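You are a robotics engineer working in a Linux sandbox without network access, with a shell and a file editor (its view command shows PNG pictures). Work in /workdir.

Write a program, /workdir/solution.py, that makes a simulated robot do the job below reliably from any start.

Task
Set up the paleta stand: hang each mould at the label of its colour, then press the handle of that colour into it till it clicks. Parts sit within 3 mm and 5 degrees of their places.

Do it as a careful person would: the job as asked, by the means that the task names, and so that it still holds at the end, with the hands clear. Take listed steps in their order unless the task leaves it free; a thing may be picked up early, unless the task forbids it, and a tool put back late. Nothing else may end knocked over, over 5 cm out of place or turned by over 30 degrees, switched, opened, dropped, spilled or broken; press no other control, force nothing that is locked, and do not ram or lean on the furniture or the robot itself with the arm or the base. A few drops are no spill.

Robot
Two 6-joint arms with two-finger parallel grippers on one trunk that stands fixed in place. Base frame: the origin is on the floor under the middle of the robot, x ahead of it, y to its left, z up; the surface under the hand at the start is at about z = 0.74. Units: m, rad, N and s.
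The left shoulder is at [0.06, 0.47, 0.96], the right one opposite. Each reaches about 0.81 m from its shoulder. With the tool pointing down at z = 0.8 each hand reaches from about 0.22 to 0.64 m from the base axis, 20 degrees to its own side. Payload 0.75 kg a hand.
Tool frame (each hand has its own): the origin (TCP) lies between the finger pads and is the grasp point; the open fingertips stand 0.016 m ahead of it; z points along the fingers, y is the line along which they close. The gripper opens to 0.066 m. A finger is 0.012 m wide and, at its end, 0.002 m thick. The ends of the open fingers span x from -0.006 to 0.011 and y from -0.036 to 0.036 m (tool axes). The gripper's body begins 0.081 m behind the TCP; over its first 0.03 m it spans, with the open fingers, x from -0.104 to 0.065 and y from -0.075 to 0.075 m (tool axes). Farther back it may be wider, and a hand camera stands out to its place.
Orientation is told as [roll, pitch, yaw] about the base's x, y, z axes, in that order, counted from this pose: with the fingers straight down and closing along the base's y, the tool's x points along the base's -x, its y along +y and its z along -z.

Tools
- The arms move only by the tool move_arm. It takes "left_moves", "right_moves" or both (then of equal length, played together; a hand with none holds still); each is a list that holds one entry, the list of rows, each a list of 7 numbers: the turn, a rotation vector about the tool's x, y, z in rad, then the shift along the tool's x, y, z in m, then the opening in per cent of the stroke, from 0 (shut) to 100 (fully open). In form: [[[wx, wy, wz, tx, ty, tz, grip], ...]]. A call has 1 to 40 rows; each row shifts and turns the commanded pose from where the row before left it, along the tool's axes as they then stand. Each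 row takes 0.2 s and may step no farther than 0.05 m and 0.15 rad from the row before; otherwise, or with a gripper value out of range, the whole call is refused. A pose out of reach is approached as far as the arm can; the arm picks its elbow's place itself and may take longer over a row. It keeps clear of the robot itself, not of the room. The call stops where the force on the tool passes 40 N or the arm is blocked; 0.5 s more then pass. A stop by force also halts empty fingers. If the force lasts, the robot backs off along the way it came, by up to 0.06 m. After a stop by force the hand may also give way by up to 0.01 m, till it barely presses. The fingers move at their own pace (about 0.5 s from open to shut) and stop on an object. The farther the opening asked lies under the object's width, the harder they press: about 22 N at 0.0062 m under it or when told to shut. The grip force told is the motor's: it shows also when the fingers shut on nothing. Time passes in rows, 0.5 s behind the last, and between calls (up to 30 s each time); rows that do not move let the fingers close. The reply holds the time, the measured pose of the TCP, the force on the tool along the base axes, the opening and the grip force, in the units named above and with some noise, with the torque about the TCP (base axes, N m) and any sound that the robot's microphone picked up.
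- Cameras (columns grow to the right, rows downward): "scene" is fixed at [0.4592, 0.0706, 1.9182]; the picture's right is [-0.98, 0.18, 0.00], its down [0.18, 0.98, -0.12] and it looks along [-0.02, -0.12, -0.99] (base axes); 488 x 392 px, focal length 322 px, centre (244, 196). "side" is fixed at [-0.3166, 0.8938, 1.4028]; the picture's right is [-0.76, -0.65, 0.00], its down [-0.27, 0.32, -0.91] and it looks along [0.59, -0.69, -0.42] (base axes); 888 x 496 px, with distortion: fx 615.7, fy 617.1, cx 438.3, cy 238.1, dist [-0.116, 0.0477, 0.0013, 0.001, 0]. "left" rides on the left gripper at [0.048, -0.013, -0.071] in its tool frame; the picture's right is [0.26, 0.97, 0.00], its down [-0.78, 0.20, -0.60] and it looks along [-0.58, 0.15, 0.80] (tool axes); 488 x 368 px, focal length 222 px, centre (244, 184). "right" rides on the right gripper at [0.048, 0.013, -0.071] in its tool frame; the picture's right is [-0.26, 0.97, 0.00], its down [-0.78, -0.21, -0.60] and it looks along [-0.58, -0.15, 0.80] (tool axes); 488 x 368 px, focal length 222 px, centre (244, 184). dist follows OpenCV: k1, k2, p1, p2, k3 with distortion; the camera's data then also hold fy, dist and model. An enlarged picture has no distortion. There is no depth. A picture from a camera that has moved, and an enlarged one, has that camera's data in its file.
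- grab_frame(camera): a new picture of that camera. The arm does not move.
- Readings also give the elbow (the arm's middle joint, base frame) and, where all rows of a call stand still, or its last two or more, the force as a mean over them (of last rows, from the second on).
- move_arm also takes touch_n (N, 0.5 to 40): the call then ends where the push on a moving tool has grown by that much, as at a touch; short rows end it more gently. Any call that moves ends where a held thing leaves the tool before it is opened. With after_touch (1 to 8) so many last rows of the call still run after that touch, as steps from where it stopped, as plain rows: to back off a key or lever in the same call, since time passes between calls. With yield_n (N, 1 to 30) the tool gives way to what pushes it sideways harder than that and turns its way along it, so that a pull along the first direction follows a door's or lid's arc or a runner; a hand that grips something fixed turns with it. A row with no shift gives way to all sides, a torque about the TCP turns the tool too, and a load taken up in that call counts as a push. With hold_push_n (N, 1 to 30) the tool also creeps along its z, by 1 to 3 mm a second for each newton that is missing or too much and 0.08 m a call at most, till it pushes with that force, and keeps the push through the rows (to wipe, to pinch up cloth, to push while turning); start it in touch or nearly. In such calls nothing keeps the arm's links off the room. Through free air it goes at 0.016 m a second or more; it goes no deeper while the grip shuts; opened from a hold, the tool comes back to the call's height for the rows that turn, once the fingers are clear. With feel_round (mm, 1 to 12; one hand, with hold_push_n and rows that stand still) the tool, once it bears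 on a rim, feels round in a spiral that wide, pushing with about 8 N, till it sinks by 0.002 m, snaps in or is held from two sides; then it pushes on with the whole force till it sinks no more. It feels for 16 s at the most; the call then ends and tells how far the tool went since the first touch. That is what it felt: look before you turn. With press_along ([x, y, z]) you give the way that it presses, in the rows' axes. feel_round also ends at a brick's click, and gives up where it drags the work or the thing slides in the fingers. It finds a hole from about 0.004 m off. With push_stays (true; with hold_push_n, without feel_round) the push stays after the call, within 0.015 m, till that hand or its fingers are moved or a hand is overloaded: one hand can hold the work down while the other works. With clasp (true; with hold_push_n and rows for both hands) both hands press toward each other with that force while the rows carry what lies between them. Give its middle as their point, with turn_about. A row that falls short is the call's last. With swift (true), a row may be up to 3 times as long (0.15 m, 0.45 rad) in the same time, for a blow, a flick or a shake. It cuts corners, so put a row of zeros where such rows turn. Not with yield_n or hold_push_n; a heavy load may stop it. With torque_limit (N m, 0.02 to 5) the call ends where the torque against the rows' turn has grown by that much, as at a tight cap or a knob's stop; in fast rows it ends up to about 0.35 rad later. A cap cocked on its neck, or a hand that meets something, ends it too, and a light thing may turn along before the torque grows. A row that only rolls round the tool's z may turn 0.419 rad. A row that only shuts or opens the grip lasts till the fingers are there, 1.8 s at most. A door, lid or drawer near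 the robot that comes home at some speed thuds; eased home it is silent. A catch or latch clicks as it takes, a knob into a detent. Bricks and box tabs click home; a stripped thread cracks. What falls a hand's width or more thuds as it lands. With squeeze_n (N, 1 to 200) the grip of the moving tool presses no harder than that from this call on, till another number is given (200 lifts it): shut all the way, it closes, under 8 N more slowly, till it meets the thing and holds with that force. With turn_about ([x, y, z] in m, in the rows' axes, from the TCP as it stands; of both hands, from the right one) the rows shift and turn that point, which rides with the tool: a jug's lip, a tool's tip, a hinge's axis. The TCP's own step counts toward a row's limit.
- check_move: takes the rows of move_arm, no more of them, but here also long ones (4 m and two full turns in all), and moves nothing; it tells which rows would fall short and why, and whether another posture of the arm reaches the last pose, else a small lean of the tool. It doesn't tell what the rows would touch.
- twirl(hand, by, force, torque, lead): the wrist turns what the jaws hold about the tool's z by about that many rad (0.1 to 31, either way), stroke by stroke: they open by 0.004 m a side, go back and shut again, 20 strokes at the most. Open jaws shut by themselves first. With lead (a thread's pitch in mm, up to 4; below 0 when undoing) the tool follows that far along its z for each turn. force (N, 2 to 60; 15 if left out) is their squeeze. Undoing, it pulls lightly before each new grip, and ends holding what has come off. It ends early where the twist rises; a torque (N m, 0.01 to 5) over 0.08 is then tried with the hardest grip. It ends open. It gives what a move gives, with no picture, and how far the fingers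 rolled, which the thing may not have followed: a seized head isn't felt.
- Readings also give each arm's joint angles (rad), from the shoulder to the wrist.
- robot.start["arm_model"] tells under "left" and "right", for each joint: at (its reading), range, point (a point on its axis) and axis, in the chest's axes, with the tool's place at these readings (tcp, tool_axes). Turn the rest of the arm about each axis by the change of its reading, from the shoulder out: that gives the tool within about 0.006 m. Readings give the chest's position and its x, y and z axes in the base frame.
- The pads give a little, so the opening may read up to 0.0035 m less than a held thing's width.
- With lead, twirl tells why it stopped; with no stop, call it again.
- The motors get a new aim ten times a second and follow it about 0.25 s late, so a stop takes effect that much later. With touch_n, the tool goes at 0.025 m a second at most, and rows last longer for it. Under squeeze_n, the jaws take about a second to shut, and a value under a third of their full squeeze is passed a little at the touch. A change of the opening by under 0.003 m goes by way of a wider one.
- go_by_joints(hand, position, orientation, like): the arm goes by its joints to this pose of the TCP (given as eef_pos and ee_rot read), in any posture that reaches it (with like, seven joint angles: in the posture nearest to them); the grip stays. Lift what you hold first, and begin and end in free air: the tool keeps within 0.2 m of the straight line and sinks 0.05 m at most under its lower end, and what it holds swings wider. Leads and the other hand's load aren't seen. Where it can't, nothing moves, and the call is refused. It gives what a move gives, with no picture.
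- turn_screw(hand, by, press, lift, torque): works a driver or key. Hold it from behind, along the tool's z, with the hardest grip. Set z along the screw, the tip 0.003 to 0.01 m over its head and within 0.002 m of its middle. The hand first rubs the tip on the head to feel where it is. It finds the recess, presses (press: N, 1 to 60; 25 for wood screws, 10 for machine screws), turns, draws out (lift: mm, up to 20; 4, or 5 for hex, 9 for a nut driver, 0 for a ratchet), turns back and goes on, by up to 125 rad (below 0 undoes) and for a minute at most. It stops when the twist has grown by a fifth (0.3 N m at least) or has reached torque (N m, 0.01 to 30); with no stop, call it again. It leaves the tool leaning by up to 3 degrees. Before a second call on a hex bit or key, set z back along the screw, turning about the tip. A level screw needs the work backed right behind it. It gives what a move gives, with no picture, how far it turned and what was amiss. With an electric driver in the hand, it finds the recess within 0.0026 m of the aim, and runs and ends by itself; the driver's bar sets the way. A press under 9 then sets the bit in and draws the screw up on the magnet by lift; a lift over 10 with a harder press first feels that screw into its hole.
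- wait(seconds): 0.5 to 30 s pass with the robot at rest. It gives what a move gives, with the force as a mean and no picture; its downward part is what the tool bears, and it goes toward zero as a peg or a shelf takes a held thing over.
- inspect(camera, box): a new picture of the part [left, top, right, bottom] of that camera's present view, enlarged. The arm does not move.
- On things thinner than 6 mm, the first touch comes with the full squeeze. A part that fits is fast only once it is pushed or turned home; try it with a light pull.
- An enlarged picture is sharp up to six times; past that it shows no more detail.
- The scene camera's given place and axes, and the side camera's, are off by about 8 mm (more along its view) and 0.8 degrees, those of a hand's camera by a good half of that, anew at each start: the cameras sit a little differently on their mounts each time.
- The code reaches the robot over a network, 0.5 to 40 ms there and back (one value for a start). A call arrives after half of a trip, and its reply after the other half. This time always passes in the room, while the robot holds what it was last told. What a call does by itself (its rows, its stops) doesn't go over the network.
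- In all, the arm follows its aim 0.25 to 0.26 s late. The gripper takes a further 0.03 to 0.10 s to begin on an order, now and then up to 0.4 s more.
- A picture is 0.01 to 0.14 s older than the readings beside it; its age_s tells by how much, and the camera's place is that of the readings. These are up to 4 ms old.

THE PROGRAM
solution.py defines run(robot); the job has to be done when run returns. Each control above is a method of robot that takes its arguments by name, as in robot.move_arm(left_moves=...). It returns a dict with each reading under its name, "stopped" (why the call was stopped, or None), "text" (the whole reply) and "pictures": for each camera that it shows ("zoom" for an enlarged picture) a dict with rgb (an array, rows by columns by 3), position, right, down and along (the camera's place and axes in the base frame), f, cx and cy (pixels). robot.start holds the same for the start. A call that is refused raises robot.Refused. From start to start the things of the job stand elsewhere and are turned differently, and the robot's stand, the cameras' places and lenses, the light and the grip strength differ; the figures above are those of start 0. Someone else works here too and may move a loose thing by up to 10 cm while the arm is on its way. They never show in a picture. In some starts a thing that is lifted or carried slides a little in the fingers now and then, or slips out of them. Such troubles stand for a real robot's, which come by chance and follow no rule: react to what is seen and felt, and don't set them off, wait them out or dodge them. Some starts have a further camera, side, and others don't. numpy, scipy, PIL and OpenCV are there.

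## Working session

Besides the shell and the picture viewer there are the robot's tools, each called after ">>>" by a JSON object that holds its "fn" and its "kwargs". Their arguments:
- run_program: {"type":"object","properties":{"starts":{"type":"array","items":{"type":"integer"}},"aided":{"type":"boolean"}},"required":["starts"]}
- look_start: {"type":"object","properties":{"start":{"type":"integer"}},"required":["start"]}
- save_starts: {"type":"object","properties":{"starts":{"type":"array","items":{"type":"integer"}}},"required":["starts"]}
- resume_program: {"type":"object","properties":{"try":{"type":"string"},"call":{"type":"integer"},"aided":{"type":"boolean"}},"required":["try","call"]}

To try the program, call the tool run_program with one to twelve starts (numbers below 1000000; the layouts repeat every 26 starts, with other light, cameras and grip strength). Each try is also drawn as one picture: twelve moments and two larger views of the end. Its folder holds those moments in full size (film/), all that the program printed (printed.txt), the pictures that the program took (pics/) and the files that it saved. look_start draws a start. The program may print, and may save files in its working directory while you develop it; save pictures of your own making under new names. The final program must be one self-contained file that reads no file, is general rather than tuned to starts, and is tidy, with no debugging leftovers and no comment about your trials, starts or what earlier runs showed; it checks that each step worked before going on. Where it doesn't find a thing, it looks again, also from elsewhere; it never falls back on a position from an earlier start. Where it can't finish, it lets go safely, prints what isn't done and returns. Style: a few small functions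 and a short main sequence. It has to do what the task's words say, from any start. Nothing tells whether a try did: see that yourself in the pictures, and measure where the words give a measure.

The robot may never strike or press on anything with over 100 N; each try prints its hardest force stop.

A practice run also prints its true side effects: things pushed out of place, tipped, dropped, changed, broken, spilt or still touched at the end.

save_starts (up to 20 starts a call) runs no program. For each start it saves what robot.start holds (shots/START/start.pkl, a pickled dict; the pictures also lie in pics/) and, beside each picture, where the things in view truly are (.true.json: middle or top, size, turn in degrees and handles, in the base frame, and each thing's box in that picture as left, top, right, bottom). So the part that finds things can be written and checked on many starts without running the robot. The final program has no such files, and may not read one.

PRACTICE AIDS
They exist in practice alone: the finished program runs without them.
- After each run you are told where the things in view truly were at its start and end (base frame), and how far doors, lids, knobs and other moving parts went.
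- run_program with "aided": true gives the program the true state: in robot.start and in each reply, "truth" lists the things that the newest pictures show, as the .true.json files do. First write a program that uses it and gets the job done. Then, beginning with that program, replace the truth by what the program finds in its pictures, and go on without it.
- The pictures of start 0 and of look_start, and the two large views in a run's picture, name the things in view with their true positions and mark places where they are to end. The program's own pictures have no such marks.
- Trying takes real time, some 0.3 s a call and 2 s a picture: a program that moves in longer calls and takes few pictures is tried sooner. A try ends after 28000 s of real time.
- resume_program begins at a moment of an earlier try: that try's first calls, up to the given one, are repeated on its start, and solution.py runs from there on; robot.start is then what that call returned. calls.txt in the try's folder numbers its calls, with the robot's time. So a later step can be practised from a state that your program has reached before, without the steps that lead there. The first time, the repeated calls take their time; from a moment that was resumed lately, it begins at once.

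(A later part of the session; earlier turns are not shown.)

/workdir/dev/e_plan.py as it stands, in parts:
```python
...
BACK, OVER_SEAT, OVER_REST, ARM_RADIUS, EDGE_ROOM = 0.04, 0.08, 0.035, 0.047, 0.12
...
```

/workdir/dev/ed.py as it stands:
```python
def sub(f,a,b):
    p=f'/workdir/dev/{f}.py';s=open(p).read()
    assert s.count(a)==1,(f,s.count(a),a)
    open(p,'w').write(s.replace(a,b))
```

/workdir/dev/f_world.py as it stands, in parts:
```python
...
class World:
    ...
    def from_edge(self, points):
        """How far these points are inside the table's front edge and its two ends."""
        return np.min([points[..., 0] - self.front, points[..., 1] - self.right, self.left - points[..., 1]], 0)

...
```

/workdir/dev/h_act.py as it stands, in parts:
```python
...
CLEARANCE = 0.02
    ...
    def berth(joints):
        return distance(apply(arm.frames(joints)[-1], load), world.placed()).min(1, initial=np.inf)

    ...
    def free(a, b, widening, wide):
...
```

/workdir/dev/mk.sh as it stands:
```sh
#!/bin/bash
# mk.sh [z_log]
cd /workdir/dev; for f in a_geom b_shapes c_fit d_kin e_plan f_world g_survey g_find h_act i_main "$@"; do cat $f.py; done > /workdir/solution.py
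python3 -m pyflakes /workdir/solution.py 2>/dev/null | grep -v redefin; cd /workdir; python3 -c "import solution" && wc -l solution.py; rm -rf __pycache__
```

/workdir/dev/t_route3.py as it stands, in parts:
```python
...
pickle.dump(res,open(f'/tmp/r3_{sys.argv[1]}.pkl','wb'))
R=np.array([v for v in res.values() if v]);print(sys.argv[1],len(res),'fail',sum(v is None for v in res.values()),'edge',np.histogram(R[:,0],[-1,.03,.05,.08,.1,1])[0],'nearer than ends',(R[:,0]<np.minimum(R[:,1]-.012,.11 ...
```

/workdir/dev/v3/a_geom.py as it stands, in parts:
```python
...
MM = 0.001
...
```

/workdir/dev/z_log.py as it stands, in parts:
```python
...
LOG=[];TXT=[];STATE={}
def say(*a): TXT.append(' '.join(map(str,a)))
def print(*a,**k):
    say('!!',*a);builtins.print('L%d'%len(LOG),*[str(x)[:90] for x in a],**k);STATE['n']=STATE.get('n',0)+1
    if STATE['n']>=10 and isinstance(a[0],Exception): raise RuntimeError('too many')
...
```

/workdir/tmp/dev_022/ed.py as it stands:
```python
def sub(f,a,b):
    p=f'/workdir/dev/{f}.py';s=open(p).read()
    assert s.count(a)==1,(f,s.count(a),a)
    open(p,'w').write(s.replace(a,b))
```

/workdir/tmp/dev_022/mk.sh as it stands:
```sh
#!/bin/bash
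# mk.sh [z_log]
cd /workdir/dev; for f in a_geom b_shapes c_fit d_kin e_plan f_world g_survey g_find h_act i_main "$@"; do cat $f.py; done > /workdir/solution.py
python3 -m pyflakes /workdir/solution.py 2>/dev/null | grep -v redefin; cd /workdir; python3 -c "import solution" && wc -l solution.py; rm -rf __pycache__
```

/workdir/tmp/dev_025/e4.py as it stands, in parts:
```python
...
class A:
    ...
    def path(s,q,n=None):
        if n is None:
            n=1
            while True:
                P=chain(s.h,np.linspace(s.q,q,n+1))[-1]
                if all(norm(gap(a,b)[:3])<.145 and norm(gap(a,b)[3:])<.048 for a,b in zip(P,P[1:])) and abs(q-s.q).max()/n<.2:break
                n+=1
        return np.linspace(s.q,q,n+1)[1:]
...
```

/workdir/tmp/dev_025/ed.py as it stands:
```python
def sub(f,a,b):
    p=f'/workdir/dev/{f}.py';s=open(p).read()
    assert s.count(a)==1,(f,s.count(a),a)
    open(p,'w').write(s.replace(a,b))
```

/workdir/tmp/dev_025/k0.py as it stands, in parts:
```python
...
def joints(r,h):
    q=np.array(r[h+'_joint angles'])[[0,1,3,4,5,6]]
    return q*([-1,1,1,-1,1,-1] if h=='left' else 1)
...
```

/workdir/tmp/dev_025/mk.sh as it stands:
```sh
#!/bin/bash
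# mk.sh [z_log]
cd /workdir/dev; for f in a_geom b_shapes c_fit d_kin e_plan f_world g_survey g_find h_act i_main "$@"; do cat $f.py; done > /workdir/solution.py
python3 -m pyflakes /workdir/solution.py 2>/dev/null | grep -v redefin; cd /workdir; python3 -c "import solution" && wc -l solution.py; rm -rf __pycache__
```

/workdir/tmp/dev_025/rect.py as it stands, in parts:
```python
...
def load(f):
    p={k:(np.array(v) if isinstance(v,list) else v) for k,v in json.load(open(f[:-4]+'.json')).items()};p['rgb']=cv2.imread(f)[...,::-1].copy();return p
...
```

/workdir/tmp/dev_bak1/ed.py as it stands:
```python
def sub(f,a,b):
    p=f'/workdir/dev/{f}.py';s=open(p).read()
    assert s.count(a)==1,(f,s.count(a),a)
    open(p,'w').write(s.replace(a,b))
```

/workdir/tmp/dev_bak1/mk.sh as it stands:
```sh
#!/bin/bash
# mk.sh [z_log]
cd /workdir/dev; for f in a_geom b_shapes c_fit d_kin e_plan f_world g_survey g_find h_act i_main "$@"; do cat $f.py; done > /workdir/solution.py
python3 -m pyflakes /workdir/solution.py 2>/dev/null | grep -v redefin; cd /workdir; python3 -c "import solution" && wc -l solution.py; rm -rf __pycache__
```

```bash
cd /workdir/dev; python3 - <<'EOF'
from ed import sub
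sub('h_act','''    def free(a, b, widening, wide):''','''    def free(a, b, widening, care):''')
sub('h_act','''        if wide and world.from_edge(points).min() < min(world.from_edge(tips).min() - 0.01, EDGE_ROOM):
            return False
        if wide and (berth(joints) < np.minimum((berth(ends) - MM + widening * away).min(1), 2.5 * CLEARANCE)).any():
            return False
''','''        if care and world.from_edge(points).min() < min(world.from_edge(tips).min() - 0.01, care * EDGE_ROOM):
            return False
        if care and (berth(joints) < np.minimum((berth(ends) - MM + widening * away).min(1), care * BERTH)).any():
            return False
''')
sub('h_act','''    for demands, size in itertools.product(((0.2, bool(arm.load)), (0.2, False), (0.1, False), (0.05, False)), (0.4, 0.7, 1)):
''','''    careful = [(0.2, 1), (0.2, 0.65)] if arm.load else [(0.2, 0)]
    for demands, size in itertools.product([*careful, (0.2, 0), (0.1, 0), (0.05, 0)], (0.4, 0.7, 1)):
''')
sub('h_act','CLEARANCE = 0.02\n','CLEARANCE, BERTH = 0.02, 0.05\n')
EOF
sed -i 's/(R\[:,2\]<np.minimum(R\[:,3\]-.003,.045)).sum()/(R[:,2]<np.minimum(R[:,3]-.003,.045)).sum(),(R[:,2]<np.minimum(R[:,3]-.003,.03)).sum()/' t_route3.py
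RUNS=$(ls -d /workdir/runs/039_* /workdir/runs/050_* | xargs -n1 basename); OMP_NUM_THREADS=1 timeout 500 python3 t_route3.py new $RUNS; python3 -c "
import pickle,numpy as np
R=np.array([v for v in pickle.load(open('/tmp/r3_old.pkl','rb')).values() if v]);print('old very tight',(R[:,2]<np.minimum(R[:,3]-.003,.03)).sum())"
```

```text
new 301 fail 2 edge [  2  17  70  37 173] nearer than ends 6 tight berth 18 6 mean z,len,t [1.02 2.7  0.27] max t 2.9
old very tight 12
```

```bash
cd /workdir/dev; ./mk.sh; cp ../solution.py final_candidate_4.py; diff final_candidate_3.py final_candidate_4.py
```

```text
1772 solution.py
648c648
< BACK, OVER_SEAT, OVER_REST, ARM_RADIUS = 0.04, 0.08, 0.035, 0.047
---
> BACK, OVER_SEAT, OVER_REST, ARM_RADIUS, EDGE_ROOM = 0.04, 0.08, 0.035, 0.047, 0.12
832a833
>         total -= 70 * np.maximum(EDGE_ROOM - world.from_edge(places[:, :3, 3]), 0)
929a931,934
>     def from_edge(self, points):
>         """How far these points are inside the table's front edge and its two ends."""
>         return np.min([points[..., 0] - self.front, points[..., 1] - self.right, self.left - points[..., 1]], 0)
> 
932,933c937
<         x, y = points[..., 0], points[..., 1]
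<         return (x > self.front + margin) & (x < 0.75 - margin) & (y > self.right + margin) & (y < self.left - margin)
---
>         return (self.from_edge(points) > margin) & (points[..., 0] < 0.75 - margin)
1336c1340
< CLEARANCE = 0.02
---
> CLEARANCE, BERTH = 0.02, 0.05
1343c1347,1348
<     Near its two ends the way may be as tight as they are. A load may swing, so it gets a wider berth if it can.
---
>     Near its two ends the way may be as tight as they are. A load may swing or drop, so if it can it gets a wider
>     berth and keeps away from the table's edges.
1354c1359
<     def free(a, b, widening, wide):
---
>     def free(a, b, widening, care):
1358c1363,1365
<         if wide and (berth(joints) < np.minimum((berth(ends) - MM + widening * away).min(1), 2.5 * CLEARANCE)).any():
---
>         if care and world.from_edge(points).min() < min(world.from_edge(tips).min() - 0.01, care * EDGE_ROOM):
>             return False
>         if care and (berth(joints) < np.minimum((berth(ends) - MM + widening * away).min(1), care * BERTH)).any():
1375c1382,1383
<     for demands, size in itertools.product(((0.2, bool(arm.load)), (0.2, False), (0.1, False), (0.05, False)), (0.4, 0.7, 1)):
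---
>     careful = [(0.2, 1), (0.2, 0.65)] if arm.load else [(0.2, 0)]
>     for demands, size in itertools.product([*careful, (0.2, 0), (0.1, 0), (0.05, 0)], (0.4, 0.7, 1)):
```

>>> {"fn": "run_program", "kwargs": {"starts": [3014,3015,3016,3017,3018,3019,3020,3021,3022,3023,3024,3025]}}

```text
start 3014: the program ran to its end; ended at 476 s after 363 calls; force stops 0; side effects: none; picture: runs/054_start3014/film.png
truly, at the start (base frame, m): paleta stand middle [0.424, 0.01, 0.779], turned -102.0 degrees; green paleta mould middle [0.443, 0.3, 0.765], turned -88.0 degrees; pink paleta mould middle [0.437, 0.443, 0.765], turned -88.0 degrees; yellow paleta mould middle [0.446, 0.228, 0.765], turned -88.0 degrees; white paleta mould middle [0.44, 0.371, 0.765], turned -88.0 degrees; green paleta handle middle [0.447, -0.439, 0.758], turned -83.0 degrees; pink paleta handle middle [0.61, -0.339, 0.771], turned 19.0 degrees; yellow paleta handle middle [0.311, -0.209, 0.796], turned 33.0 degrees; white paleta handle middle [0.538, -0.26, 0.758], turned -119.0 degrees; handle holder middle [0.388, -0.304, 0.78], turned -88.0 degrees; mould board middle [0.441, 0.336, 0.748], turned -88.0 degrees; paleta leaflet middle [0.672, -0.003, 0.873], turned -92.0 degrees
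truly, at the end (base frame, m): paleta stand middle [0.424, 0.01, 0.779], turned -102.0 degrees; green paleta mould middle [0.446, 0.112, 0.796], turned 78.0 degrees; pink paleta mould middle [0.431, 0.045, 0.796], turned 78.0 degrees; yellow paleta mould middle [0.417, -0.024, 0.796], turned 78.0 degrees; white paleta mould middle [0.403, -0.092, 0.796], turned 78.0 degrees; green paleta handle middle [0.446, 0.112, 0.831], turned -102.0 degrees; pink paleta handle middle [0.431, 0.045, 0.831], turned -102.0 degrees; yellow paleta handle middle [0.417, -0.024, 0.831], turned -102.0 degrees; white paleta handle middle [0.403, -0.092, 0.831], turned -102.0 degrees

start 3015: the program ran to its end; ended at 490 s after 392 calls; force stops 0; side effects: none; picture: runs/054_start3015/film.png
truly, at the start (base frame, m): paleta stand middle [0.499, 0.002, 0.779], turned -98.0 degrees; green paleta mould middle [0.43, 0.293, 0.765], turned -80.0 degrees; pink paleta mould middle [0.406, 0.435, 0.765], turned -80.0 degrees; yellow paleta mould middle [0.442, 0.222, 0.765], turned -80.0 degrees; white paleta mould middle [0.418, 0.364, 0.765], turned -80.0 degrees; green paleta handle middle [0.379, -0.491, 0.758], turned -105.0 degrees; pink paleta handle middle [0.478, -0.461, 0.756], turned 156.0 degrees; yellow paleta handle middle [0.315, -0.267, 0.756], turned 77.0 degrees; white paleta handle middle [0.481, -0.293, 0.816], turned -101.0 degrees; mould board middle [0.424, 0.328, 0.748], turned -80.0 degrees; handle holder middle [0.433, -0.329, 0.78], turned -101.0 degrees
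truly, at the end (base frame, m): paleta stand middle [0.499, 0.002, 0.779], turned -98.0 degrees; green paleta mould middle [0.514, 0.105, 0.796], turned 82.0 degrees; pink paleta mould middle [0.503, 0.037, 0.796], turned 83.0 degrees; yellow paleta mould middle [0.495, -0.032, 0.796], turned 83.0 degrees; white paleta mould middle [0.485, -0.102, 0.796], turned 83.0 degrees; green paleta handle middle [0.514, 0.105, 0.831], turned -98.0 degrees; pink paleta handle middle [0.503, 0.037, 0.831], turned -98.0 degrees; yellow paleta handle middle [0.495, -0.032, 0.831], turned -97.0 degrees; white paleta handle middle [0.485, -0.102, 0.831], turned 83.0 degrees

start 3016: the program ran to its end; ended at 544 s after 407 calls; force stops 0; side effects: none; picture: runs/054_start3016/film.png
truly, at the start (base frame, m): paleta stand middle [0.503, -0.073, 0.779], turned -107.0 degrees; green paleta mould middle [0.528, 0.238, 0.765], turned -73.0 degrees; pink paleta mould middle [0.486, 0.376, 0.765], turned -73.0 degrees; yellow paleta mould middle [0.55, 0.169, 0.765], turned -73.0 degrees; white paleta mould middle [0.507, 0.307, 0.765], turned -73.0 degrees; green paleta handle middle [0.367, -0.535, 0.758], turned 112.0 degrees; pink paleta handle middle [0.652, -0.406, 0.758], turned -71.0 degrees; yellow paleta handle middle [0.405, -0.293, 0.758], turned -31.0 degrees; white paleta handle middle [0.521, -0.351, 0.816], turned -85.0 degrees; handle holder middle [0.485, -0.4, 0.78], turned -85.0 degrees; mould board middle [0.518, 0.273, 0.748], turned -73.0 degrees
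truly, at the end (base frame, m): paleta stand middle [0.503, -0.073, 0.779], turned -107.0 degrees; green paleta mould middle [0.534, 0.028, 0.796], turned 73.0 degrees; pink paleta mould middle [0.513, -0.039, 0.796], turned 73.0 degrees; yellow paleta mould middle [0.493, -0.106, 0.796], turned 73.0 degrees; white paleta mould middle [0.472, -0.173, 0.796], turned 73.0 degrees; green paleta handle middle [0.534, 0.028, 0.831], turned -107.0 degrees; pink paleta handle middle [0.513, -0.039, 0.831], turned -107.0 degrees; yellow paleta handle middle [0.493, -0.106, 0.831], turned -107.0 degrees; white paleta handle middle [0.472, -0.173, 0.831], turned 73.0 degrees

start 3017: the program ran to its end; ended at 455 s after 363 calls; force stops 0; side effects: none; picture: runs/054_start3017/film.png
truly, at the start (base frame, m): paleta stand middle [0.49, -0.039, 0.779], turned -78.0 degrees; green paleta mould middle [0.464, 0.244, 0.765], turned -92.0 degrees; pink paleta mould middle [0.47, 0.388, 0.765], turned -92.0 degrees; yellow paleta mould middle [0.461, 0.173, 0.765], turned -92.0 degrees; white paleta mould middle [0.467, 0.316, 0.765], turned -92.0 degrees; green paleta handle middle [0.375, -0.425, 0.796], turned 113.0 degrees; pink paleta handle middle [0.585, -0.328, 0.758], turned -34.0 degrees; yellow paleta handle middle [0.324, -0.287, 0.758], turned 9.0 degrees; white paleta handle middle [0.494, -0.306, 0.816], turned -88.0 degrees; handle holder middle [0.456, -0.352, 0.78], turned -88.0 degrees; mould board middle [0.465, 0.28, 0.748], turned -92.0 degrees; paleta leaflet middle [0.731, -0.007, 0.873], turned -89.0 degrees
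truly, at the end (base frame, m): paleta stand middle [0.491, -0.039, 0.779], turned -78.0 degrees; green paleta mould middle [0.469, 0.064, 0.796], turned 103.0 degrees; pink paleta mould middle [0.484, -0.004, 0.796], turned 102.0 degrees; yellow paleta mould middle [0.499, -0.074, 0.796], turned 103.0 degrees; white paleta mould middle [0.513, -0.141, 0.796], turned 102.0 degrees; green paleta handle middle [0.469, 0.064, 0.831], turned 103.0 degrees; pink paleta handle middle [0.484, -0.004, 0.831], turned -78.0 degrees; yellow paleta handle middle [0.499, -0.074, 0.831], turned -77.0 degrees; white paleta handle middle [0.513, -0.141, 0.831], turned -77.0 degrees

start 3018: the program ran to its end; ended at 448 s after 366 calls; force stops 0; side effects: none; picture: runs/054_start3018/film.png
truly, at the start (base frame, m): paleta stand middle [0.448, 0.0, 0.779], turned -90.0 degrees; green paleta mould middle [0.386, 0.3, 0.765], turned -107.0 degrees; pink paleta mould middle [0.429, 0.437, 0.765], turned -107.0 degrees; yellow paleta mould middle [0.364, 0.231, 0.765], turned -107.0 degrees; white paleta mould middle [0.408, 0.369, 0.765], turned -107.0 degrees; green paleta handle middle [0.281, -0.268, 0.754], turned -93.0 degrees; pink paleta handle middle [0.438, -0.345, 0.816], turned -90.0 degrees; yellow paleta handle middle [0.4, -0.206, 0.762], turned 161.0 degrees; white paleta handle middle [0.539, -0.187, 0.758], turned 44.0 degrees; handle holder middle [0.398, -0.3, 0.78], turned -90.0 degrees; mould board middle [0.397, 0.334, 0.748], turned -107.0 degrees; paleta leaflet middle [0.672, -0.035, 0.873], turned -82.0 degrees
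truly, at the end (base frame, m): paleta stand middle [0.448, 0.0, 0.779], turned -90.0 degrees; green paleta mould middle [0.449, 0.105, 0.796], turned 90.0 degrees; pink paleta mould middle [0.448, 0.035, 0.796], turned 90.0 degrees; yellow paleta mould middle [0.449, -0.034, 0.796], turned 90.0 degrees; white paleta mould middle [0.449, -0.104, 0.796], turned 90.0 degrees; green paleta handle middle [0.449, 0.105, 0.831], turned -90.0 degrees; pink paleta handle middle [0.448, 0.035, 0.831], turned -90.0 degrees; yellow paleta handle middle [0.449, -0.034, 0.831], turned 90.0 degrees; white paleta handle middle [0.449, -0.104, 0.831], turned 90.0 degrees

start 3019: the program ran to its end; ended at 469 s after 383 calls; force stops 0; side effects: none; picture: runs/054_start3019/film.png
truly, at the start (base frame, m): paleta stand middle [0.498, -0.004, 0.779], turned -96.0 degrees; green paleta mould middle [0.443, 0.296, 0.765], turned -87.0 degrees; pink paleta mould middle [0.435, 0.439, 0.765], turned -87.0 degrees; yellow paleta mould middle [0.447, 0.224, 0.765], turned -87.0 degrees; white paleta mould middle [0.439, 0.367, 0.765], turned -87.0 degrees; green paleta handle middle [0.302, -0.436, 0.758], turned 140.0 degrees; pink paleta handle middle [0.611, -0.359, 0.758], turned -120.0 degrees; yellow paleta handle middle [0.37, -0.252, 0.816], turned -79.0 degrees; white paleta handle middle [0.531, -0.249, 0.758], turned -140.0 degrees; handle holder middle [0.418, -0.289, 0.78], turned -79.0 degrees; mould board middle [0.441, 0.331, 0.748], turned -87.0 degrees; paleta leaflet middle [0.718, -0.012, 0.873], turned -78.0 degrees
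truly, at the end (base frame, m): paleta stand middle [0.499, -0.004, 0.779], turned -96.0 degrees; green paleta mould middle [0.509, 0.101, 0.796], turned 84.0 degrees; pink paleta mould middle [0.502, 0.032, 0.796], turned 84.0 degrees; yellow paleta mould middle [0.494, -0.038, 0.796], turned 85.0 degrees; white paleta mould middle [0.489, -0.108, 0.796], turned 85.0 degrees; green paleta handle middle [0.509, 0.101, 0.831], turned -96.0 degrees; pink paleta handle middle [0.502, 0.032, 0.831], turned -96.0 degrees; yellow paleta handle middle [0.494, -0.038, 0.831], turned -95.0 degrees; white paleta handle middle [0.489, -0.108, 0.831], turned 85.0 degrees

start 3020: the program ran to its end; ended at 580 s after 446 calls; force stops 0; side effects: none; picture: runs/054_start3020/film.png
truly, at the start (base frame, m): paleta stand middle [0.559, 0.007, 0.779], turned -77.0 degrees; green paleta mould middle [0.501, 0.29, 0.765], turned -89.0 degrees; pink paleta mould middle [0.498, 0.434, 0.765], turned -89.0 degrees; yellow paleta mould middle [0.502, 0.218, 0.765], turned -89.0 degrees; white paleta mould middle [0.499, 0.362, 0.765], turned -89.0 degrees; green paleta handle middle [0.453, -0.32, 0.816], turned -90.0 degrees; pink paleta handle middle [0.631, -0.275, 0.758], turned -83.0 degrees; yellow paleta handle middle [0.475, -0.144, 0.758], turned -70.0 degrees; white paleta handle middle [0.628, -0.214, 0.758], turned 133.0 degrees; handle holder middle [0.493, -0.275, 0.78], turned -90.0 degrees; mould board middle [0.5, 0.326, 0.748], turned -89.0 degrees
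truly, at the end (base frame, m): paleta stand middle [0.559, 0.007, 0.779], turned -77.0 degrees; green paleta mould middle [0.537, 0.109, 0.796], turned 103.0 degrees; pink paleta mould middle [0.552, 0.042, 0.796], turned 103.0 degrees; yellow paleta mould middle [0.568, -0.027, 0.796], turned 103.0 degrees; white paleta mould middle [0.583, -0.095, 0.796], turned 103.0 degrees; green paleta handle middle [0.537, 0.109, 0.831], turned 102.0 degrees; pink paleta handle middle [0.552, 0.042, 0.831], turned 103.0 degrees; yellow paleta handle middle [0.568, -0.027, 0.831], turned -77.0 degrees; white paleta handle middle [0.583, -0.095, 0.831], turned 102.0 degrees

start 3021: the program ran to its end; ended at 438 s after 364 calls; force stops 0; side effects: none; picture: runs/054_start3021/film.png
truly, at the start (base frame, m): paleta stand middle [0.419, -0.099, 0.779], turned -87.0 degrees; green paleta mould middle [0.44, 0.195, 0.765], turned -96.0 degrees; pink paleta mould middle [0.456, 0.338, 0.765], turned -96.0 degrees; yellow paleta mould middle [0.433, 0.123, 0.765], turned -96.0 degrees; white paleta mould middle [0.448, 0.267, 0.765], turned -96.0 degrees; green paleta handle middle [0.314, -0.453, 0.816], turned -108.0 degrees; pink paleta handle middle [0.523, -0.473, 0.758], turned -4.0 degrees; yellow paleta handle middle [0.282, -0.306, 0.758], turned -175.0 degrees; white paleta handle middle [0.412, -0.331, 0.797], turned 163.0 degrees; mould board middle [0.444, 0.231, 0.748], turned -96.0 degrees; handle holder middle [0.366, -0.422, 0.78], turned -108.0 degrees; paleta leaflet middle [0.679, -0.105, 0.873], turned -98.0 degrees
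truly, at the end (base frame, m): paleta stand middle [0.419, -0.099, 0.779], turned -87.0 degrees; green paleta mould middle [0.413, 0.007, 0.796], turned 92.0 degrees; pink paleta mould middle [0.418, -0.063, 0.796], turned 93.0 degrees; yellow paleta mould middle [0.422, -0.133, 0.796], turned 93.0 degrees; white paleta mould middle [0.424, -0.204, 0.796], turned 93.0 degrees; green paleta handle middle [0.413, 0.007, 0.831], turned 92.0 degrees; pink paleta handle middle [0.418, -0.063, 0.831], turned 93.0 degrees; yellow paleta handle middle [0.422, -0.133, 0.831], turned 93.0 degrees; white paleta handle middle [0.424, -0.204, 0.831], turned -87.0 degrees; handle holder middle [0.366, -0.423, 0.78], turned -108.0 degrees

start 3022: the program ran to its end; ended at 573 s after 474 calls; force stops 0; side effects: none; picture: runs/054_start3022/film.png
truly, at the start (base frame, m): paleta stand middle [0.51, -0.043, 0.779], turned 105.0 degrees; green paleta mould middle [0.449, 0.24, 0.765], turned -88.0 degrees; pink paleta mould middle [0.443, 0.384, 0.765], turned -88.0 degrees; yellow paleta mould middle [0.451, 0.168, 0.765], turned -88.0 degrees; white paleta mould middle [0.446, 0.312, 0.765], turned -88.0 degrees; green paleta handle middle [0.387, -0.422, 0.816], turned -76.0 degrees; pink paleta handle middle [0.548, -0.407, 0.756], turned 76.0 degrees; yellow paleta handle middle [0.365, -0.334, 0.816], turned -76.0 degrees; white paleta handle middle [0.613, -0.307, 0.758], turned 61.0 degrees; handle holder middle [0.414, -0.368, 0.78], turned -76.0 degrees; mould board middle [0.447, 0.276, 0.748], turned -88.0 degrees
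truly, at the end (base frame, m): paleta stand middle [0.511, -0.043, 0.779], turned 105.0 degrees; green paleta mould middle [0.538, -0.144, 0.796], turned 105.0 degrees; pink paleta mould middle [0.52, -0.077, 0.796], turned 105.0 degrees; yellow paleta mould middle [0.502, -0.01, 0.796], turned 105.0 degrees; white paleta mould middle [0.485, 0.058, 0.796], turned 105.0 degrees; green paleta handle middle [0.538, -0.144, 0.831], turned -75.0 degrees; pink paleta handle middle [0.52, -0.077, 0.831], turned -75.0 degrees; yellow paleta handle middle [0.502, -0.01, 0.831], turned 105.0 degrees; white paleta handle middle [0.485, 0.058, 0.831], turned -75.0 degrees
the pink handle is not where it was

start 3023: the program ran to its end; ended at 656 s after 556 calls; force stops 0; side effects: none; picture: runs/054_start3023/film.png
truly, at the start (base frame, m): paleta stand middle [0.403, -0.06, 0.779], turned -82.0 degrees; green paleta mould middle [0.369, 0.252, 0.765], turned -80.0 degrees; pink paleta mould middle [0.345, 0.394, 0.765], turned -80.0 degrees; yellow paleta mould middle [0.381, 0.181, 0.765], turned -80.0 degrees; white paleta mould middle [0.357, 0.323, 0.765], turned -80.0 degrees; green paleta handle middle [0.296, -0.504, 0.758], turned -23.0 degrees; pink paleta handle middle [0.399, -0.497, 0.758], turned -112.0 degrees; yellow paleta handle middle [0.258, -0.305, 0.758], turned -102.0 degrees; white paleta handle middle [0.452, -0.3, 0.816], turned -91.0 degrees; handle holder middle [0.411, -0.344, 0.78], turned -91.0 degrees; paleta leaflet middle [0.672, -0.057, 0.873], turned -100.0 degrees; mould board middle [0.363, 0.288, 0.748], turned -80.0 degrees
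truly, at the end (base frame, m): paleta stand middle [0.403, -0.06, 0.779], turned -82.0 degrees; green paleta mould middle [0.388, 0.044, 0.796], turned 98.0 degrees; pink paleta mould middle [0.398, -0.025, 0.796], turned 98.0 degrees; yellow paleta mould middle [0.409, -0.095, 0.796], turned 98.0 degrees; white paleta mould middle [0.417, -0.165, 0.796], turned 98.0 degrees; green paleta handle middle [0.388, 0.044, 0.831], turned -82.0 degrees; pink paleta handle middle [0.398, -0.025, 0.831], turned 98.0 degrees; yellow paleta handle middle [0.409, -0.095, 0.831], turned 99.0 degrees; white paleta handle middle [0.417, -0.165, 0.831], turned -82.0 degrees
the right arm finds no free way
the right arm finds no free way
the right arm finds no free way
the right arm finds no free way
the right arm finds no free way
the pink handle had to be set down
the yellow handle is not where it was

start 3024: the program ran to its end; ended at 732 s after 543 calls; force stops 0; side effects: none; picture: runs/054_start3024/film.png
truly, at the start (base frame, m): paleta stand middle [0.495, -0.048, 0.779], turned -73.0 degrees; green paleta mould middle [0.466, 0.252, 0.765], turned -95.0 degrees; pink paleta mould middle [0.48, 0.396, 0.765], turned -95.0 degrees; yellow paleta mould middle [0.46, 0.181, 0.765], turned -95.0 degrees; white paleta mould middle [0.473, 0.324, 0.765], turned -95.0 degrees; green paleta handle middle [0.347, -0.451, 0.764], turned -128.0 degrees; pink paleta handle middle [0.607, -0.436, 0.758], turned 120.0 degrees; yellow paleta handle middle [0.564, -0.245, 0.756], turned 63.0 degrees; white paleta handle middle [0.57, -0.365, 0.758], turned -21.0 degrees; mould board middle [0.47, 0.288, 0.748], turned -95.0 degrees; handle holder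 middle [0.446, -0.355, 0.78], turned -102.0 degrees; paleta leaflet middle [0.719, -0.024, 0.873], turned -92.0 degrees
truly, at the end (base frame, m): paleta stand middle [0.495, -0.048, 0.779], turned -73.0 degrees; green paleta mould middle [0.465, 0.054, 0.796], turned 107.0 degrees; pink paleta mould middle [0.485, -0.014, 0.796], turned 107.0 degrees; yellow paleta mould middle [0.506, -0.082, 0.796], turned 107.0 degrees; white paleta mould middle [0.526, -0.148, 0.796], turned 107.0 degrees; green paleta handle middle [0.465, 0.054, 0.831], turned -73.0 degrees; pink paleta handle middle [0.485, -0.014, 0.831], turned 107.0 degrees; yellow paleta handle middle [0.506, -0.082, 0.831], turned 107.0 degrees; white paleta handle middle [0.526, -0.148, 0.831], turned 107.0 degrees
the fingers missed the green handle
the fingers missed the green handle

start 3025: the program ran to its end; ended at 503 s after 410 calls; force stops 0; side effects: none; picture: runs/054_start3025/film.png
truly, at the start (base frame, m): paleta stand middle [0.473, -0.056, 0.779], turned -116.0 degrees; green paleta mould middle [0.454, 0.246, 0.765], turned -84.0 degrees; pink paleta mould middle [0.44, 0.389, 0.765], turned -84.0 degrees; yellow paleta mould middle [0.461, 0.174, 0.765], turned -84.0 degrees; white paleta mould middle [0.447, 0.317, 0.765], turned -84.0 degrees; green paleta handle middle [0.358, -0.485, 0.758], turned 121.0 degrees; pink paleta handle middle [0.541, -0.332, 0.753], turned -128.0 degrees; yellow paleta handle middle [0.325, -0.307, 0.763], turned -161.0 degrees; white paleta handle middle [0.462, -0.289, 0.816], turned -90.0 degrees; mould board middle [0.45, 0.282, 0.748], turned -84.0 degrees; handle holder middle [0.422, -0.334, 0.78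], turned -90.0 degrees
truly, at the end (base frame, m): paleta stand middle [0.473, -0.056, 0.779], turned -116.0 degrees; green paleta mould middle [0.52, 0.038, 0.796], turned 63.0 degrees; pink paleta mould middle [0.489, -0.026, 0.796], turned 64.0 degrees; yellow paleta mould middle [0.458, -0.087, 0.796], turned 64.0 degrees; white paleta mould middle [0.426, -0.151, 0.796], turned 64.0 degrees; green paleta handle middle [0.52, 0.038, 0.831], turned -117.0 degrees; pink paleta handle middle [0.489, -0.026, 0.831], turned 63.0 degrees; yellow paleta handle middle [0.458, -0.087, 0.831], turned -116.0 degrees; white paleta handle middle [0.426, -0.151, 0.831], turned -116.0 degrees
```

View /workdir/runs/054_start3023/film.png

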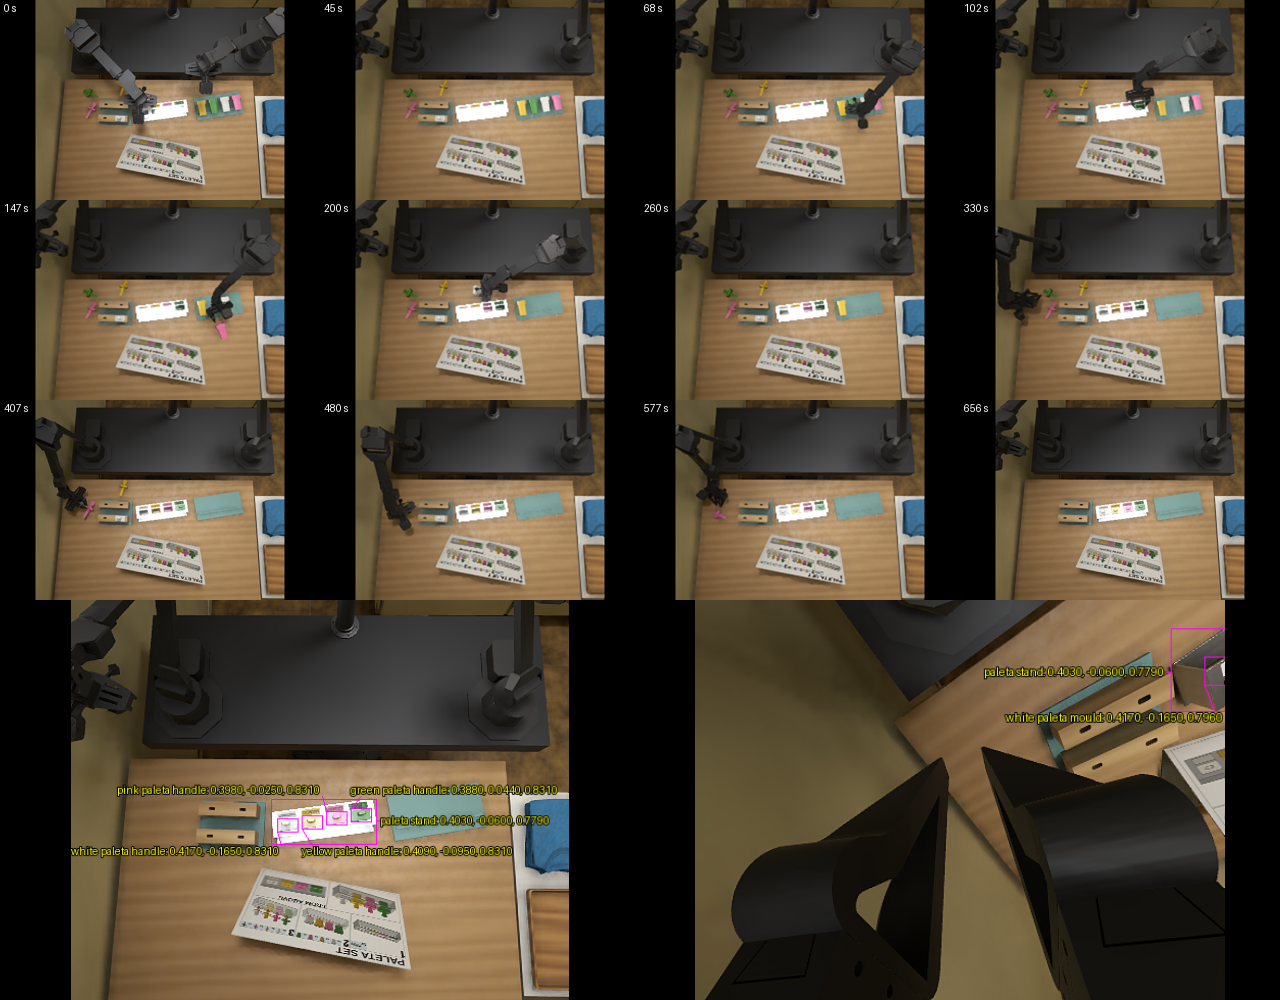

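```bash
cd /workdir/runs/054_start3023; python3 - <<'EOF'
import json, glob, os
allp=sorted(os.path.basename(p)[:-4] for p in glob.glob('pics/*.png') if 'zoom' not in p)
print(' '.join(n for n in allp if 'scene' in n))
sc=[i for i,n in enumerate(allp) if 'scene' in n]
from PIL import Image, ImageDraw
names=allp[sc[1+1]-5:sc[1+1]+19] if len(sc)>3 else []
W,H=280,211
im=Image.new('RGB',(W*5,H*5))
for i,n in enumerate(names):
    j=json.load(open(f'pics/{n}.json')); print(n,j['position'],j['along'])
    p=Image.open(f'pics/{n}.png').convert('RGB').resize((W,H)); ImageDraw.Draw(p).text((3,3),n,fill=(255,0,0))
    im.paste(p,((i%5)*W,(i//5)*H))
im.save('/tmp/sheet_3023.png')
EOF
```

```text
000_scene 006_scene 355_scene 363_scene 371_scene 379_scene 387_scene 407_scene 441_scene 588_scene
343_right [0.3659, -0.4987, 0.8862] [0.0183, -0.2197, -0.9754]
346_right [0.3758, -0.4935, 0.8669] [0.0235, -0.2286, -0.9733]
349_right [0.3823, -0.4896, 0.8545] [0.029, -0.2285, -0.9731]
351_right [0.383, -0.4906, 0.8511] [0.0114, -0.2244, -0.9744]
354_right [0.3825, -0.4916, 0.8865] [0.0051, -0.2268, -0.9739]
355_scene [0.526, -0.0646, 1.9287] [-0.1746, -0.004, -0.9846]
362_right [0.3833, -0.4916, 0.8875] [0.0084, -0.2281, -0.9736]
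363_scene [0.526, -0.0646, 1.9287] [-0.1746, -0.004, -0.9846]
370_right [0.3848, -0.4922, 0.889] [0.0131, -0.2293, -0.9733]
371_scene [0.526, -0.0646, 1.9287] [-0.1746, -0.004, -0.9846]
378_right [0.3854, -0.492, 0.89] [0.0168, -0.2297, -0.9731]
379_scene [0.526, -0.0646, 1.9287] [-0.1746, -0.004, -0.9846]
386_right [0.3856, -0.4921, 0.8905] [0.019, -0.23, -0.973]
387_scene [0.526, -0.0646, 1.9287] [-0.1746, -0.004, -0.9846]
394_right [0.3858, -0.4918, 0.8913] [0.0203, -0.2305, -0.9729]
407_scene [0.526, -0.0646, 1.9287] [-0.1746, -0.004, -0.9846]
415_right [0.2305, -0.2915, 1.0023] [0.5255, -0.2801, -0.8034]
417_right [0.2345, -0.2926, 0.8809] [0.5224, -0.2835, -0.8043]
420_right [0.2348, -0.2927, 0.8585] [0.5215, -0.2836, -0.8048]
423_right [0.2358, -0.2924, 0.8421] [0.5301, -0.2726, -0.8029]
426_right [0.2353, -0.2927, 0.9406] [0.5325, -0.2671, -0.8031]
429_right [0.3703, -0.5015, 0.8988] [0.5574, 0.1394, -0.8184]
431_right [0.3677, -0.5009, 0.8806] [0.5524, 0.1427, -0.8212]
435_right [0.3708, -0.5014, 0.8543] [0.5528, 0.1493, -0.8199]
```

```bash
cd /workdir/dev; cat >> z_log.py <<'EOF'
_route=route
def route(arm,world,goal):
    try: return _route(arm,world,goal)
    except Trouble:
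        say('NOWAY',len(LOG)-1,arm.joints.round(4).tolist(),np.round(goal,4).tolist());raise
EOF
./mk.sh z_log
```

```text
1862 solution.py
```

>>> {"fn": "run_program", "kwargs": {"starts": [3023,3024], "aided": true}}

```text
start 3023: the program ran to its end; ended at 831 s after 704 calls; force stops 0; side effects: none; picture: runs/055_start3023/film.png
truly, at the start (base frame, m): paleta stand middle [0.403, -0.06, 0.779], turned -82.0 degrees; green paleta mould middle [0.369, 0.252, 0.765], turned -80.0 degrees; pink paleta mould middle [0.345, 0.394, 0.765], turned -80.0 degrees; yellow paleta mould middle [0.381, 0.181, 0.765], turned -80.0 degrees; white paleta mould middle [0.357, 0.323, 0.765], turned -80.0 degrees; green paleta handle middle [0.296, -0.504, 0.758], turned -23.0 degrees; pink paleta handle middle [0.399, -0.497, 0.758], turned -112.0 degrees; yellow paleta handle middle [0.258, -0.305, 0.758], turned -102.0 degrees; white paleta handle middle [0.452, -0.3, 0.816], turned -91.0 degrees; handle holder middle [0.411, -0.344, 0.78], turned -91.0 degrees; paleta leaflet middle [0.672, -0.057, 0.873], turned -100.0 degrees; mould board middle [0.363, 0.288, 0.748], turned -80.0 degrees
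truly, at the end (base frame, m): paleta stand middle [0.403, -0.06, 0.779], turned -82.0 degrees; green paleta mould middle [0.389, 0.044, 0.796], turned 98.0 degrees; pink paleta mould middle [0.399, -0.025, 0.796], turned 98.0 degrees; yellow paleta mould middle [0.408, -0.095, 0.796], turned 97.0 degrees; white paleta mould middle [0.418, -0.164, 0.796], turned 98.0 degrees; green paleta handle middle [0.389, 0.044, 0.831], turned -82.0 degrees; pink paleta handle middle [0.399, -0.025, 0.831], turned 99.0 degrees; yellow paleta handle middle [0.408, -0.095, 0.831], turned 97.0 degrees; white paleta handle middle [0.418, -0.164, 0.831], turned 98.0 degrees
L116 the right arm finds no free way
L118 the right arm finds no free way
L120 the right arm finds no free way
L122 the right arm finds no free way
L124 the right arm finds no free way
L126 the pink handle had to be set down
L201 there is less room at the pink handle than it seemed
gml-7> gml-1 pml-10> pml-3 wml-10> wmr-2 yml-17> yml-13> ymr-3 ghr-7> ghr1 phr-7> yhr-9> yhr-9> yhr-9> whr2 yhr-9> yhr-7> yhr1 phr-9> phr-3 phr-9> phr-2 | looks 223 cpu 249 real 1145

start 3024: the program ran to its end; ended at 673 s after 529 calls; force stops 0; side effects: none; picture: runs/055_start3024/film.png
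truly, at the start (base frame, m): paleta stand middle [0.495, -0.048, 0.779], turned -73.0 degrees; green paleta mould middle [0.466, 0.252, 0.765], turned -95.0 degrees; pink paleta mould middle [0.48, 0.396, 0.765], turned -95.0 degrees; yellow paleta mould middle [0.46, 0.181, 0.765], turned -95.0 degrees; white paleta mould middle [0.473, 0.324, 0.765], turned -95.0 degrees; green paleta handle middle [0.347, -0.451, 0.764], turned -128.0 degrees; pink paleta handle middle [0.607, -0.436, 0.758], turned 120.0 degrees; yellow paleta handle middle [0.564, -0.245, 0.756], turned 63.0 degrees; white paleta handle middle [0.57, -0.365, 0.758], turned -21.0 degrees; mould board middle [0.47, 0.288, 0.748], turned -95.0 degrees; handle holder middle [0.446, -0.355, 0.78], turned -102.0 degrees; paleta leaflet middle [0.719, -0.024, 0.873], turned -92.0 degrees
truly, at the end (base frame, m): paleta stand middle [0.495, -0.048, 0.779], turned -73.0 degrees; green paleta mould middle [0.465, 0.052, 0.796], turned 107.0 degrees; pink paleta mould middle [0.485, -0.014, 0.796], turned 107.0 degrees; yellow paleta mould middle [0.506, -0.082, 0.796], turned 107.0 degrees; white paleta mould middle [0.525, -0.147, 0.796], turned 107.0 degrees; green paleta handle middle [0.465, 0.052, 0.831], turned -73.0 degrees; pink paleta handle middle [0.485, -0.014, 0.831], turned 107.0 degrees; yellow paleta handle middle [0.506, -0.082, 0.831], turned 107.0 degrees; white paleta handle middle [0.525, -0.147, 0.831], turned 107.0 degrees
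L55 the white mould is not where it was
L79 something is in the right hand's way
L136 something is in the right hand's way
gml-3 yml-8> ymr-0 pml-12> pmr-3 wml-11> wml-12> wmr-6 ghr-4 phr-9> phr-1 yhr-9> yhr-1 whr-8> whr-2 ghr-7 ghr-8> ghr-3 | looks 157 cpu 191 real 851
```

```bash
cd /workdir/dev; ./mk.sh; cmp ../solution.py final_candidate_4.py && echo clean; grep -E "NOWAY|^!!|## pick" /workdir/runs/055_start302[34]/log.txt | cut -c24-220
```

```text
1772 solution.py
clean
3023/log.txt:## pick gm l-7 w46 p82v> [360.2 252.2 764.9]
3023/log.txt:## pick gm l-1 w56 p37^ [498.7 187.4 753.9]
3023/log.txt:## pick pm l-10 w46 p112^> [336.8 393.8 766.4]
3023/log.txt:## pick pm l-3 w56 p37^ [507.5 345.4 753.4]
3023/log.txt:## pick wm l-10 w56 p90v> [349.5 323.1 766.3]
3023/log.txt:## pick wm r-2 w56 p45^ [285.9 -39.4 751.3]
3023/log.txt:## pick ym l-17 w56 p97^> [374.6 181.5 765.9]
3023/log.txt:## pick ym l-13 w56 p112^> [478.7 271.8 752.5]
3023/log.txt:## pick ym r-3 w56 p45^ [ 273.2 -112.1  751.2]
3023/log.txt:## pick gh r-7 w9 p90v> [ 293.7 -505.3  757.7]
3023/log.txt:## pick gh r1 w9 p45^ [ 618.4 -518.5  763.6]
3023/log.txt:## pick ph r-7 w9 p90v> [ 397.2 -496.3  758.3]
3023/log.txt:NOWAY 115 [-0.3704, 0.2139, 2.4154, 1.0412, 0.4714, 0.5832] [-0.4201, 0.3081, 2.3794, -1.0389, -0.9048, 0.0011]
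3023/log.txt:!! the right arm finds no free way
3023/log.txt:NOWAY 117 [-0.3704, 0.2139, 2.4154, 1.0412, 0.4714, 0.5832] [-0.4922, 0.5502, 2.2897, -1.0896, -1.028, -0.1277]
3023/log.txt:!! the right arm finds no free way
3023/log.txt:NOWAY 119 [-0.3704, 0.2139, 2.4154, 1.0412, 0.4714, 0.5832] [0.3092, 0.9572, 1.221, -1.3963, 1.2287, 1.6849]
3023/log.txt:!! the right arm finds no free way
3023/log.txt:NOWAY 121 [-0.3704, 0.2139, 2.4154, 1.0412, 0.4714, 0.5832] [-0.4715, 0.5658, 2.2422, -1.1553, -1.0293, -0.0939]
3023/log.txt:!! the right arm finds no free way
3023/log.txt:NOWAY 123 [-0.3704, 0.2139, 2.4154, 1.0412, 0.4714, 0.5832] [0.2182, 0.9853, 1.2203, -1.3209, 1.3475, 1.7378]
3023/log.txt:!! the right arm finds no free way
3023/log.txt:NOWAY 125 [-0.3704, 0.2139, 2.4154, 1.0412, 0.4714, 0.5832] [-0.233, 0.5516, 1.3753, -0.0199, 1.321, -0.7058]
3023/log.txt:!! the pink handle had to be set down
3023/log.txt:## pick yh r-9 w14 p105v> [ 254.1 -306.6  757.6]
3023/log.txt:## pick yh r-9 w14 p90v> [ 553.9 -403.4  755.6]
3023/log.txt:## pick yh r-9 w14 p97v> [ 571.3 -463.5  755.8]
3023/log.txt:## pick wh r2 w24 p0v [ 449.5 -300.   817.5]
3023/log.txt:## pick yh r-9 w14 p75v> [ 595.5 -438.5  756.4]
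3023/log.txt:## pick yh r-7 w9 p90v> [ 648.1 -412.6  756.5]
3023/log.txt:## pick yh r1 w9 p45^ [ 545.1 -559.7  761.5]
3023/log.txt:## pick ph r-9 w24 p112^> [ 396.2 -499.3  759.2]
3023/log.txt:## pick ph r-3 w24 p52^ [ 551.7 -446.5  757.9]
3023/log.txt:!! there is less room at the pink handle than it seemed
3023/log.txt:## pick ph r-9 w14 p112v> [ 551.7 -446.7  757. ]
3023/log.txt:## pick ph r-2 w24 p59^ [ 505.1 -518.4  758.6]
3024/log.txt:## pick gm l-3 w56 p37^ [461.8 259.6 765. ]
3024/log.txt:## pick ym l-8 w56 p105^> [456.7 188.3 765.5]
3024/log.txt:## pick ym r-0 w56 p67^ [322.9 -22.5 754.1]
3024/log.txt:## pick pm l-12 w46 p105^> [474.3 404.  765.3]
3024/log.txt:## pick pm r-3 w56 p45^ [351.9 -53.7 754.9]
3024/log.txt:## pick wm l-11 w56 p105^> [468.3 332.4 765.3]
3024/log.txt:!! the white mould is not where it was
3024/log.txt:## pick wm l-12 w56 p105^> [455.9 283.4 765. ]
3024/log.txt:## pick wm r-6 w56 p67^ [348.5 -31.2 754.2]
3024/log.txt:## pick gh r-4 w24 p82^ [ 349.9 -446.5  766. ]
3024/log.txt:!! something is in the right hand's way
3024/log.txt:NOWAY 78 [-0.3126, 0.5189, 1.8879, -2.7211, -1.1684, 0.0844] [-0.3, -0.62, 1.85, 0.0, 2.0, 0.0]
3024/log.txt:## pick ph r-9 w14 p112v> [ 610.8 -427.9  758. ]
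3024/log.txt:## pick ph r-1 w24 p82^ [ 565.9 -457.9  758.8]
3024/log.txt:## pick yh r-9 w24 p105v> [ 565.7 -237.8  755.1]
3024/log.txt:## pick yh r-1 w24 p82^ [ 545.5 -500.   759. ]
3024/log.txt:## pick wh r-8 w14 p97^> [ 573.1 -357.1  758.5]
3024/log.txt:## pick wh r-2 w24 p82^ [379.9 -45.1 758.8]
3024/log.txt:## pick gh r-7 w24 p75^ [ 350.1 -446.1  766.2]
3024/log.txt:!! something is in the right hand's way
3024/log.txt:## pick gh r-8 w14 p105v> [ 350.1 -446.6  765.8]
3024/log.txt:## pick gh r-3 w24 p82^ [ 382.9 -507.8  757.7]
```

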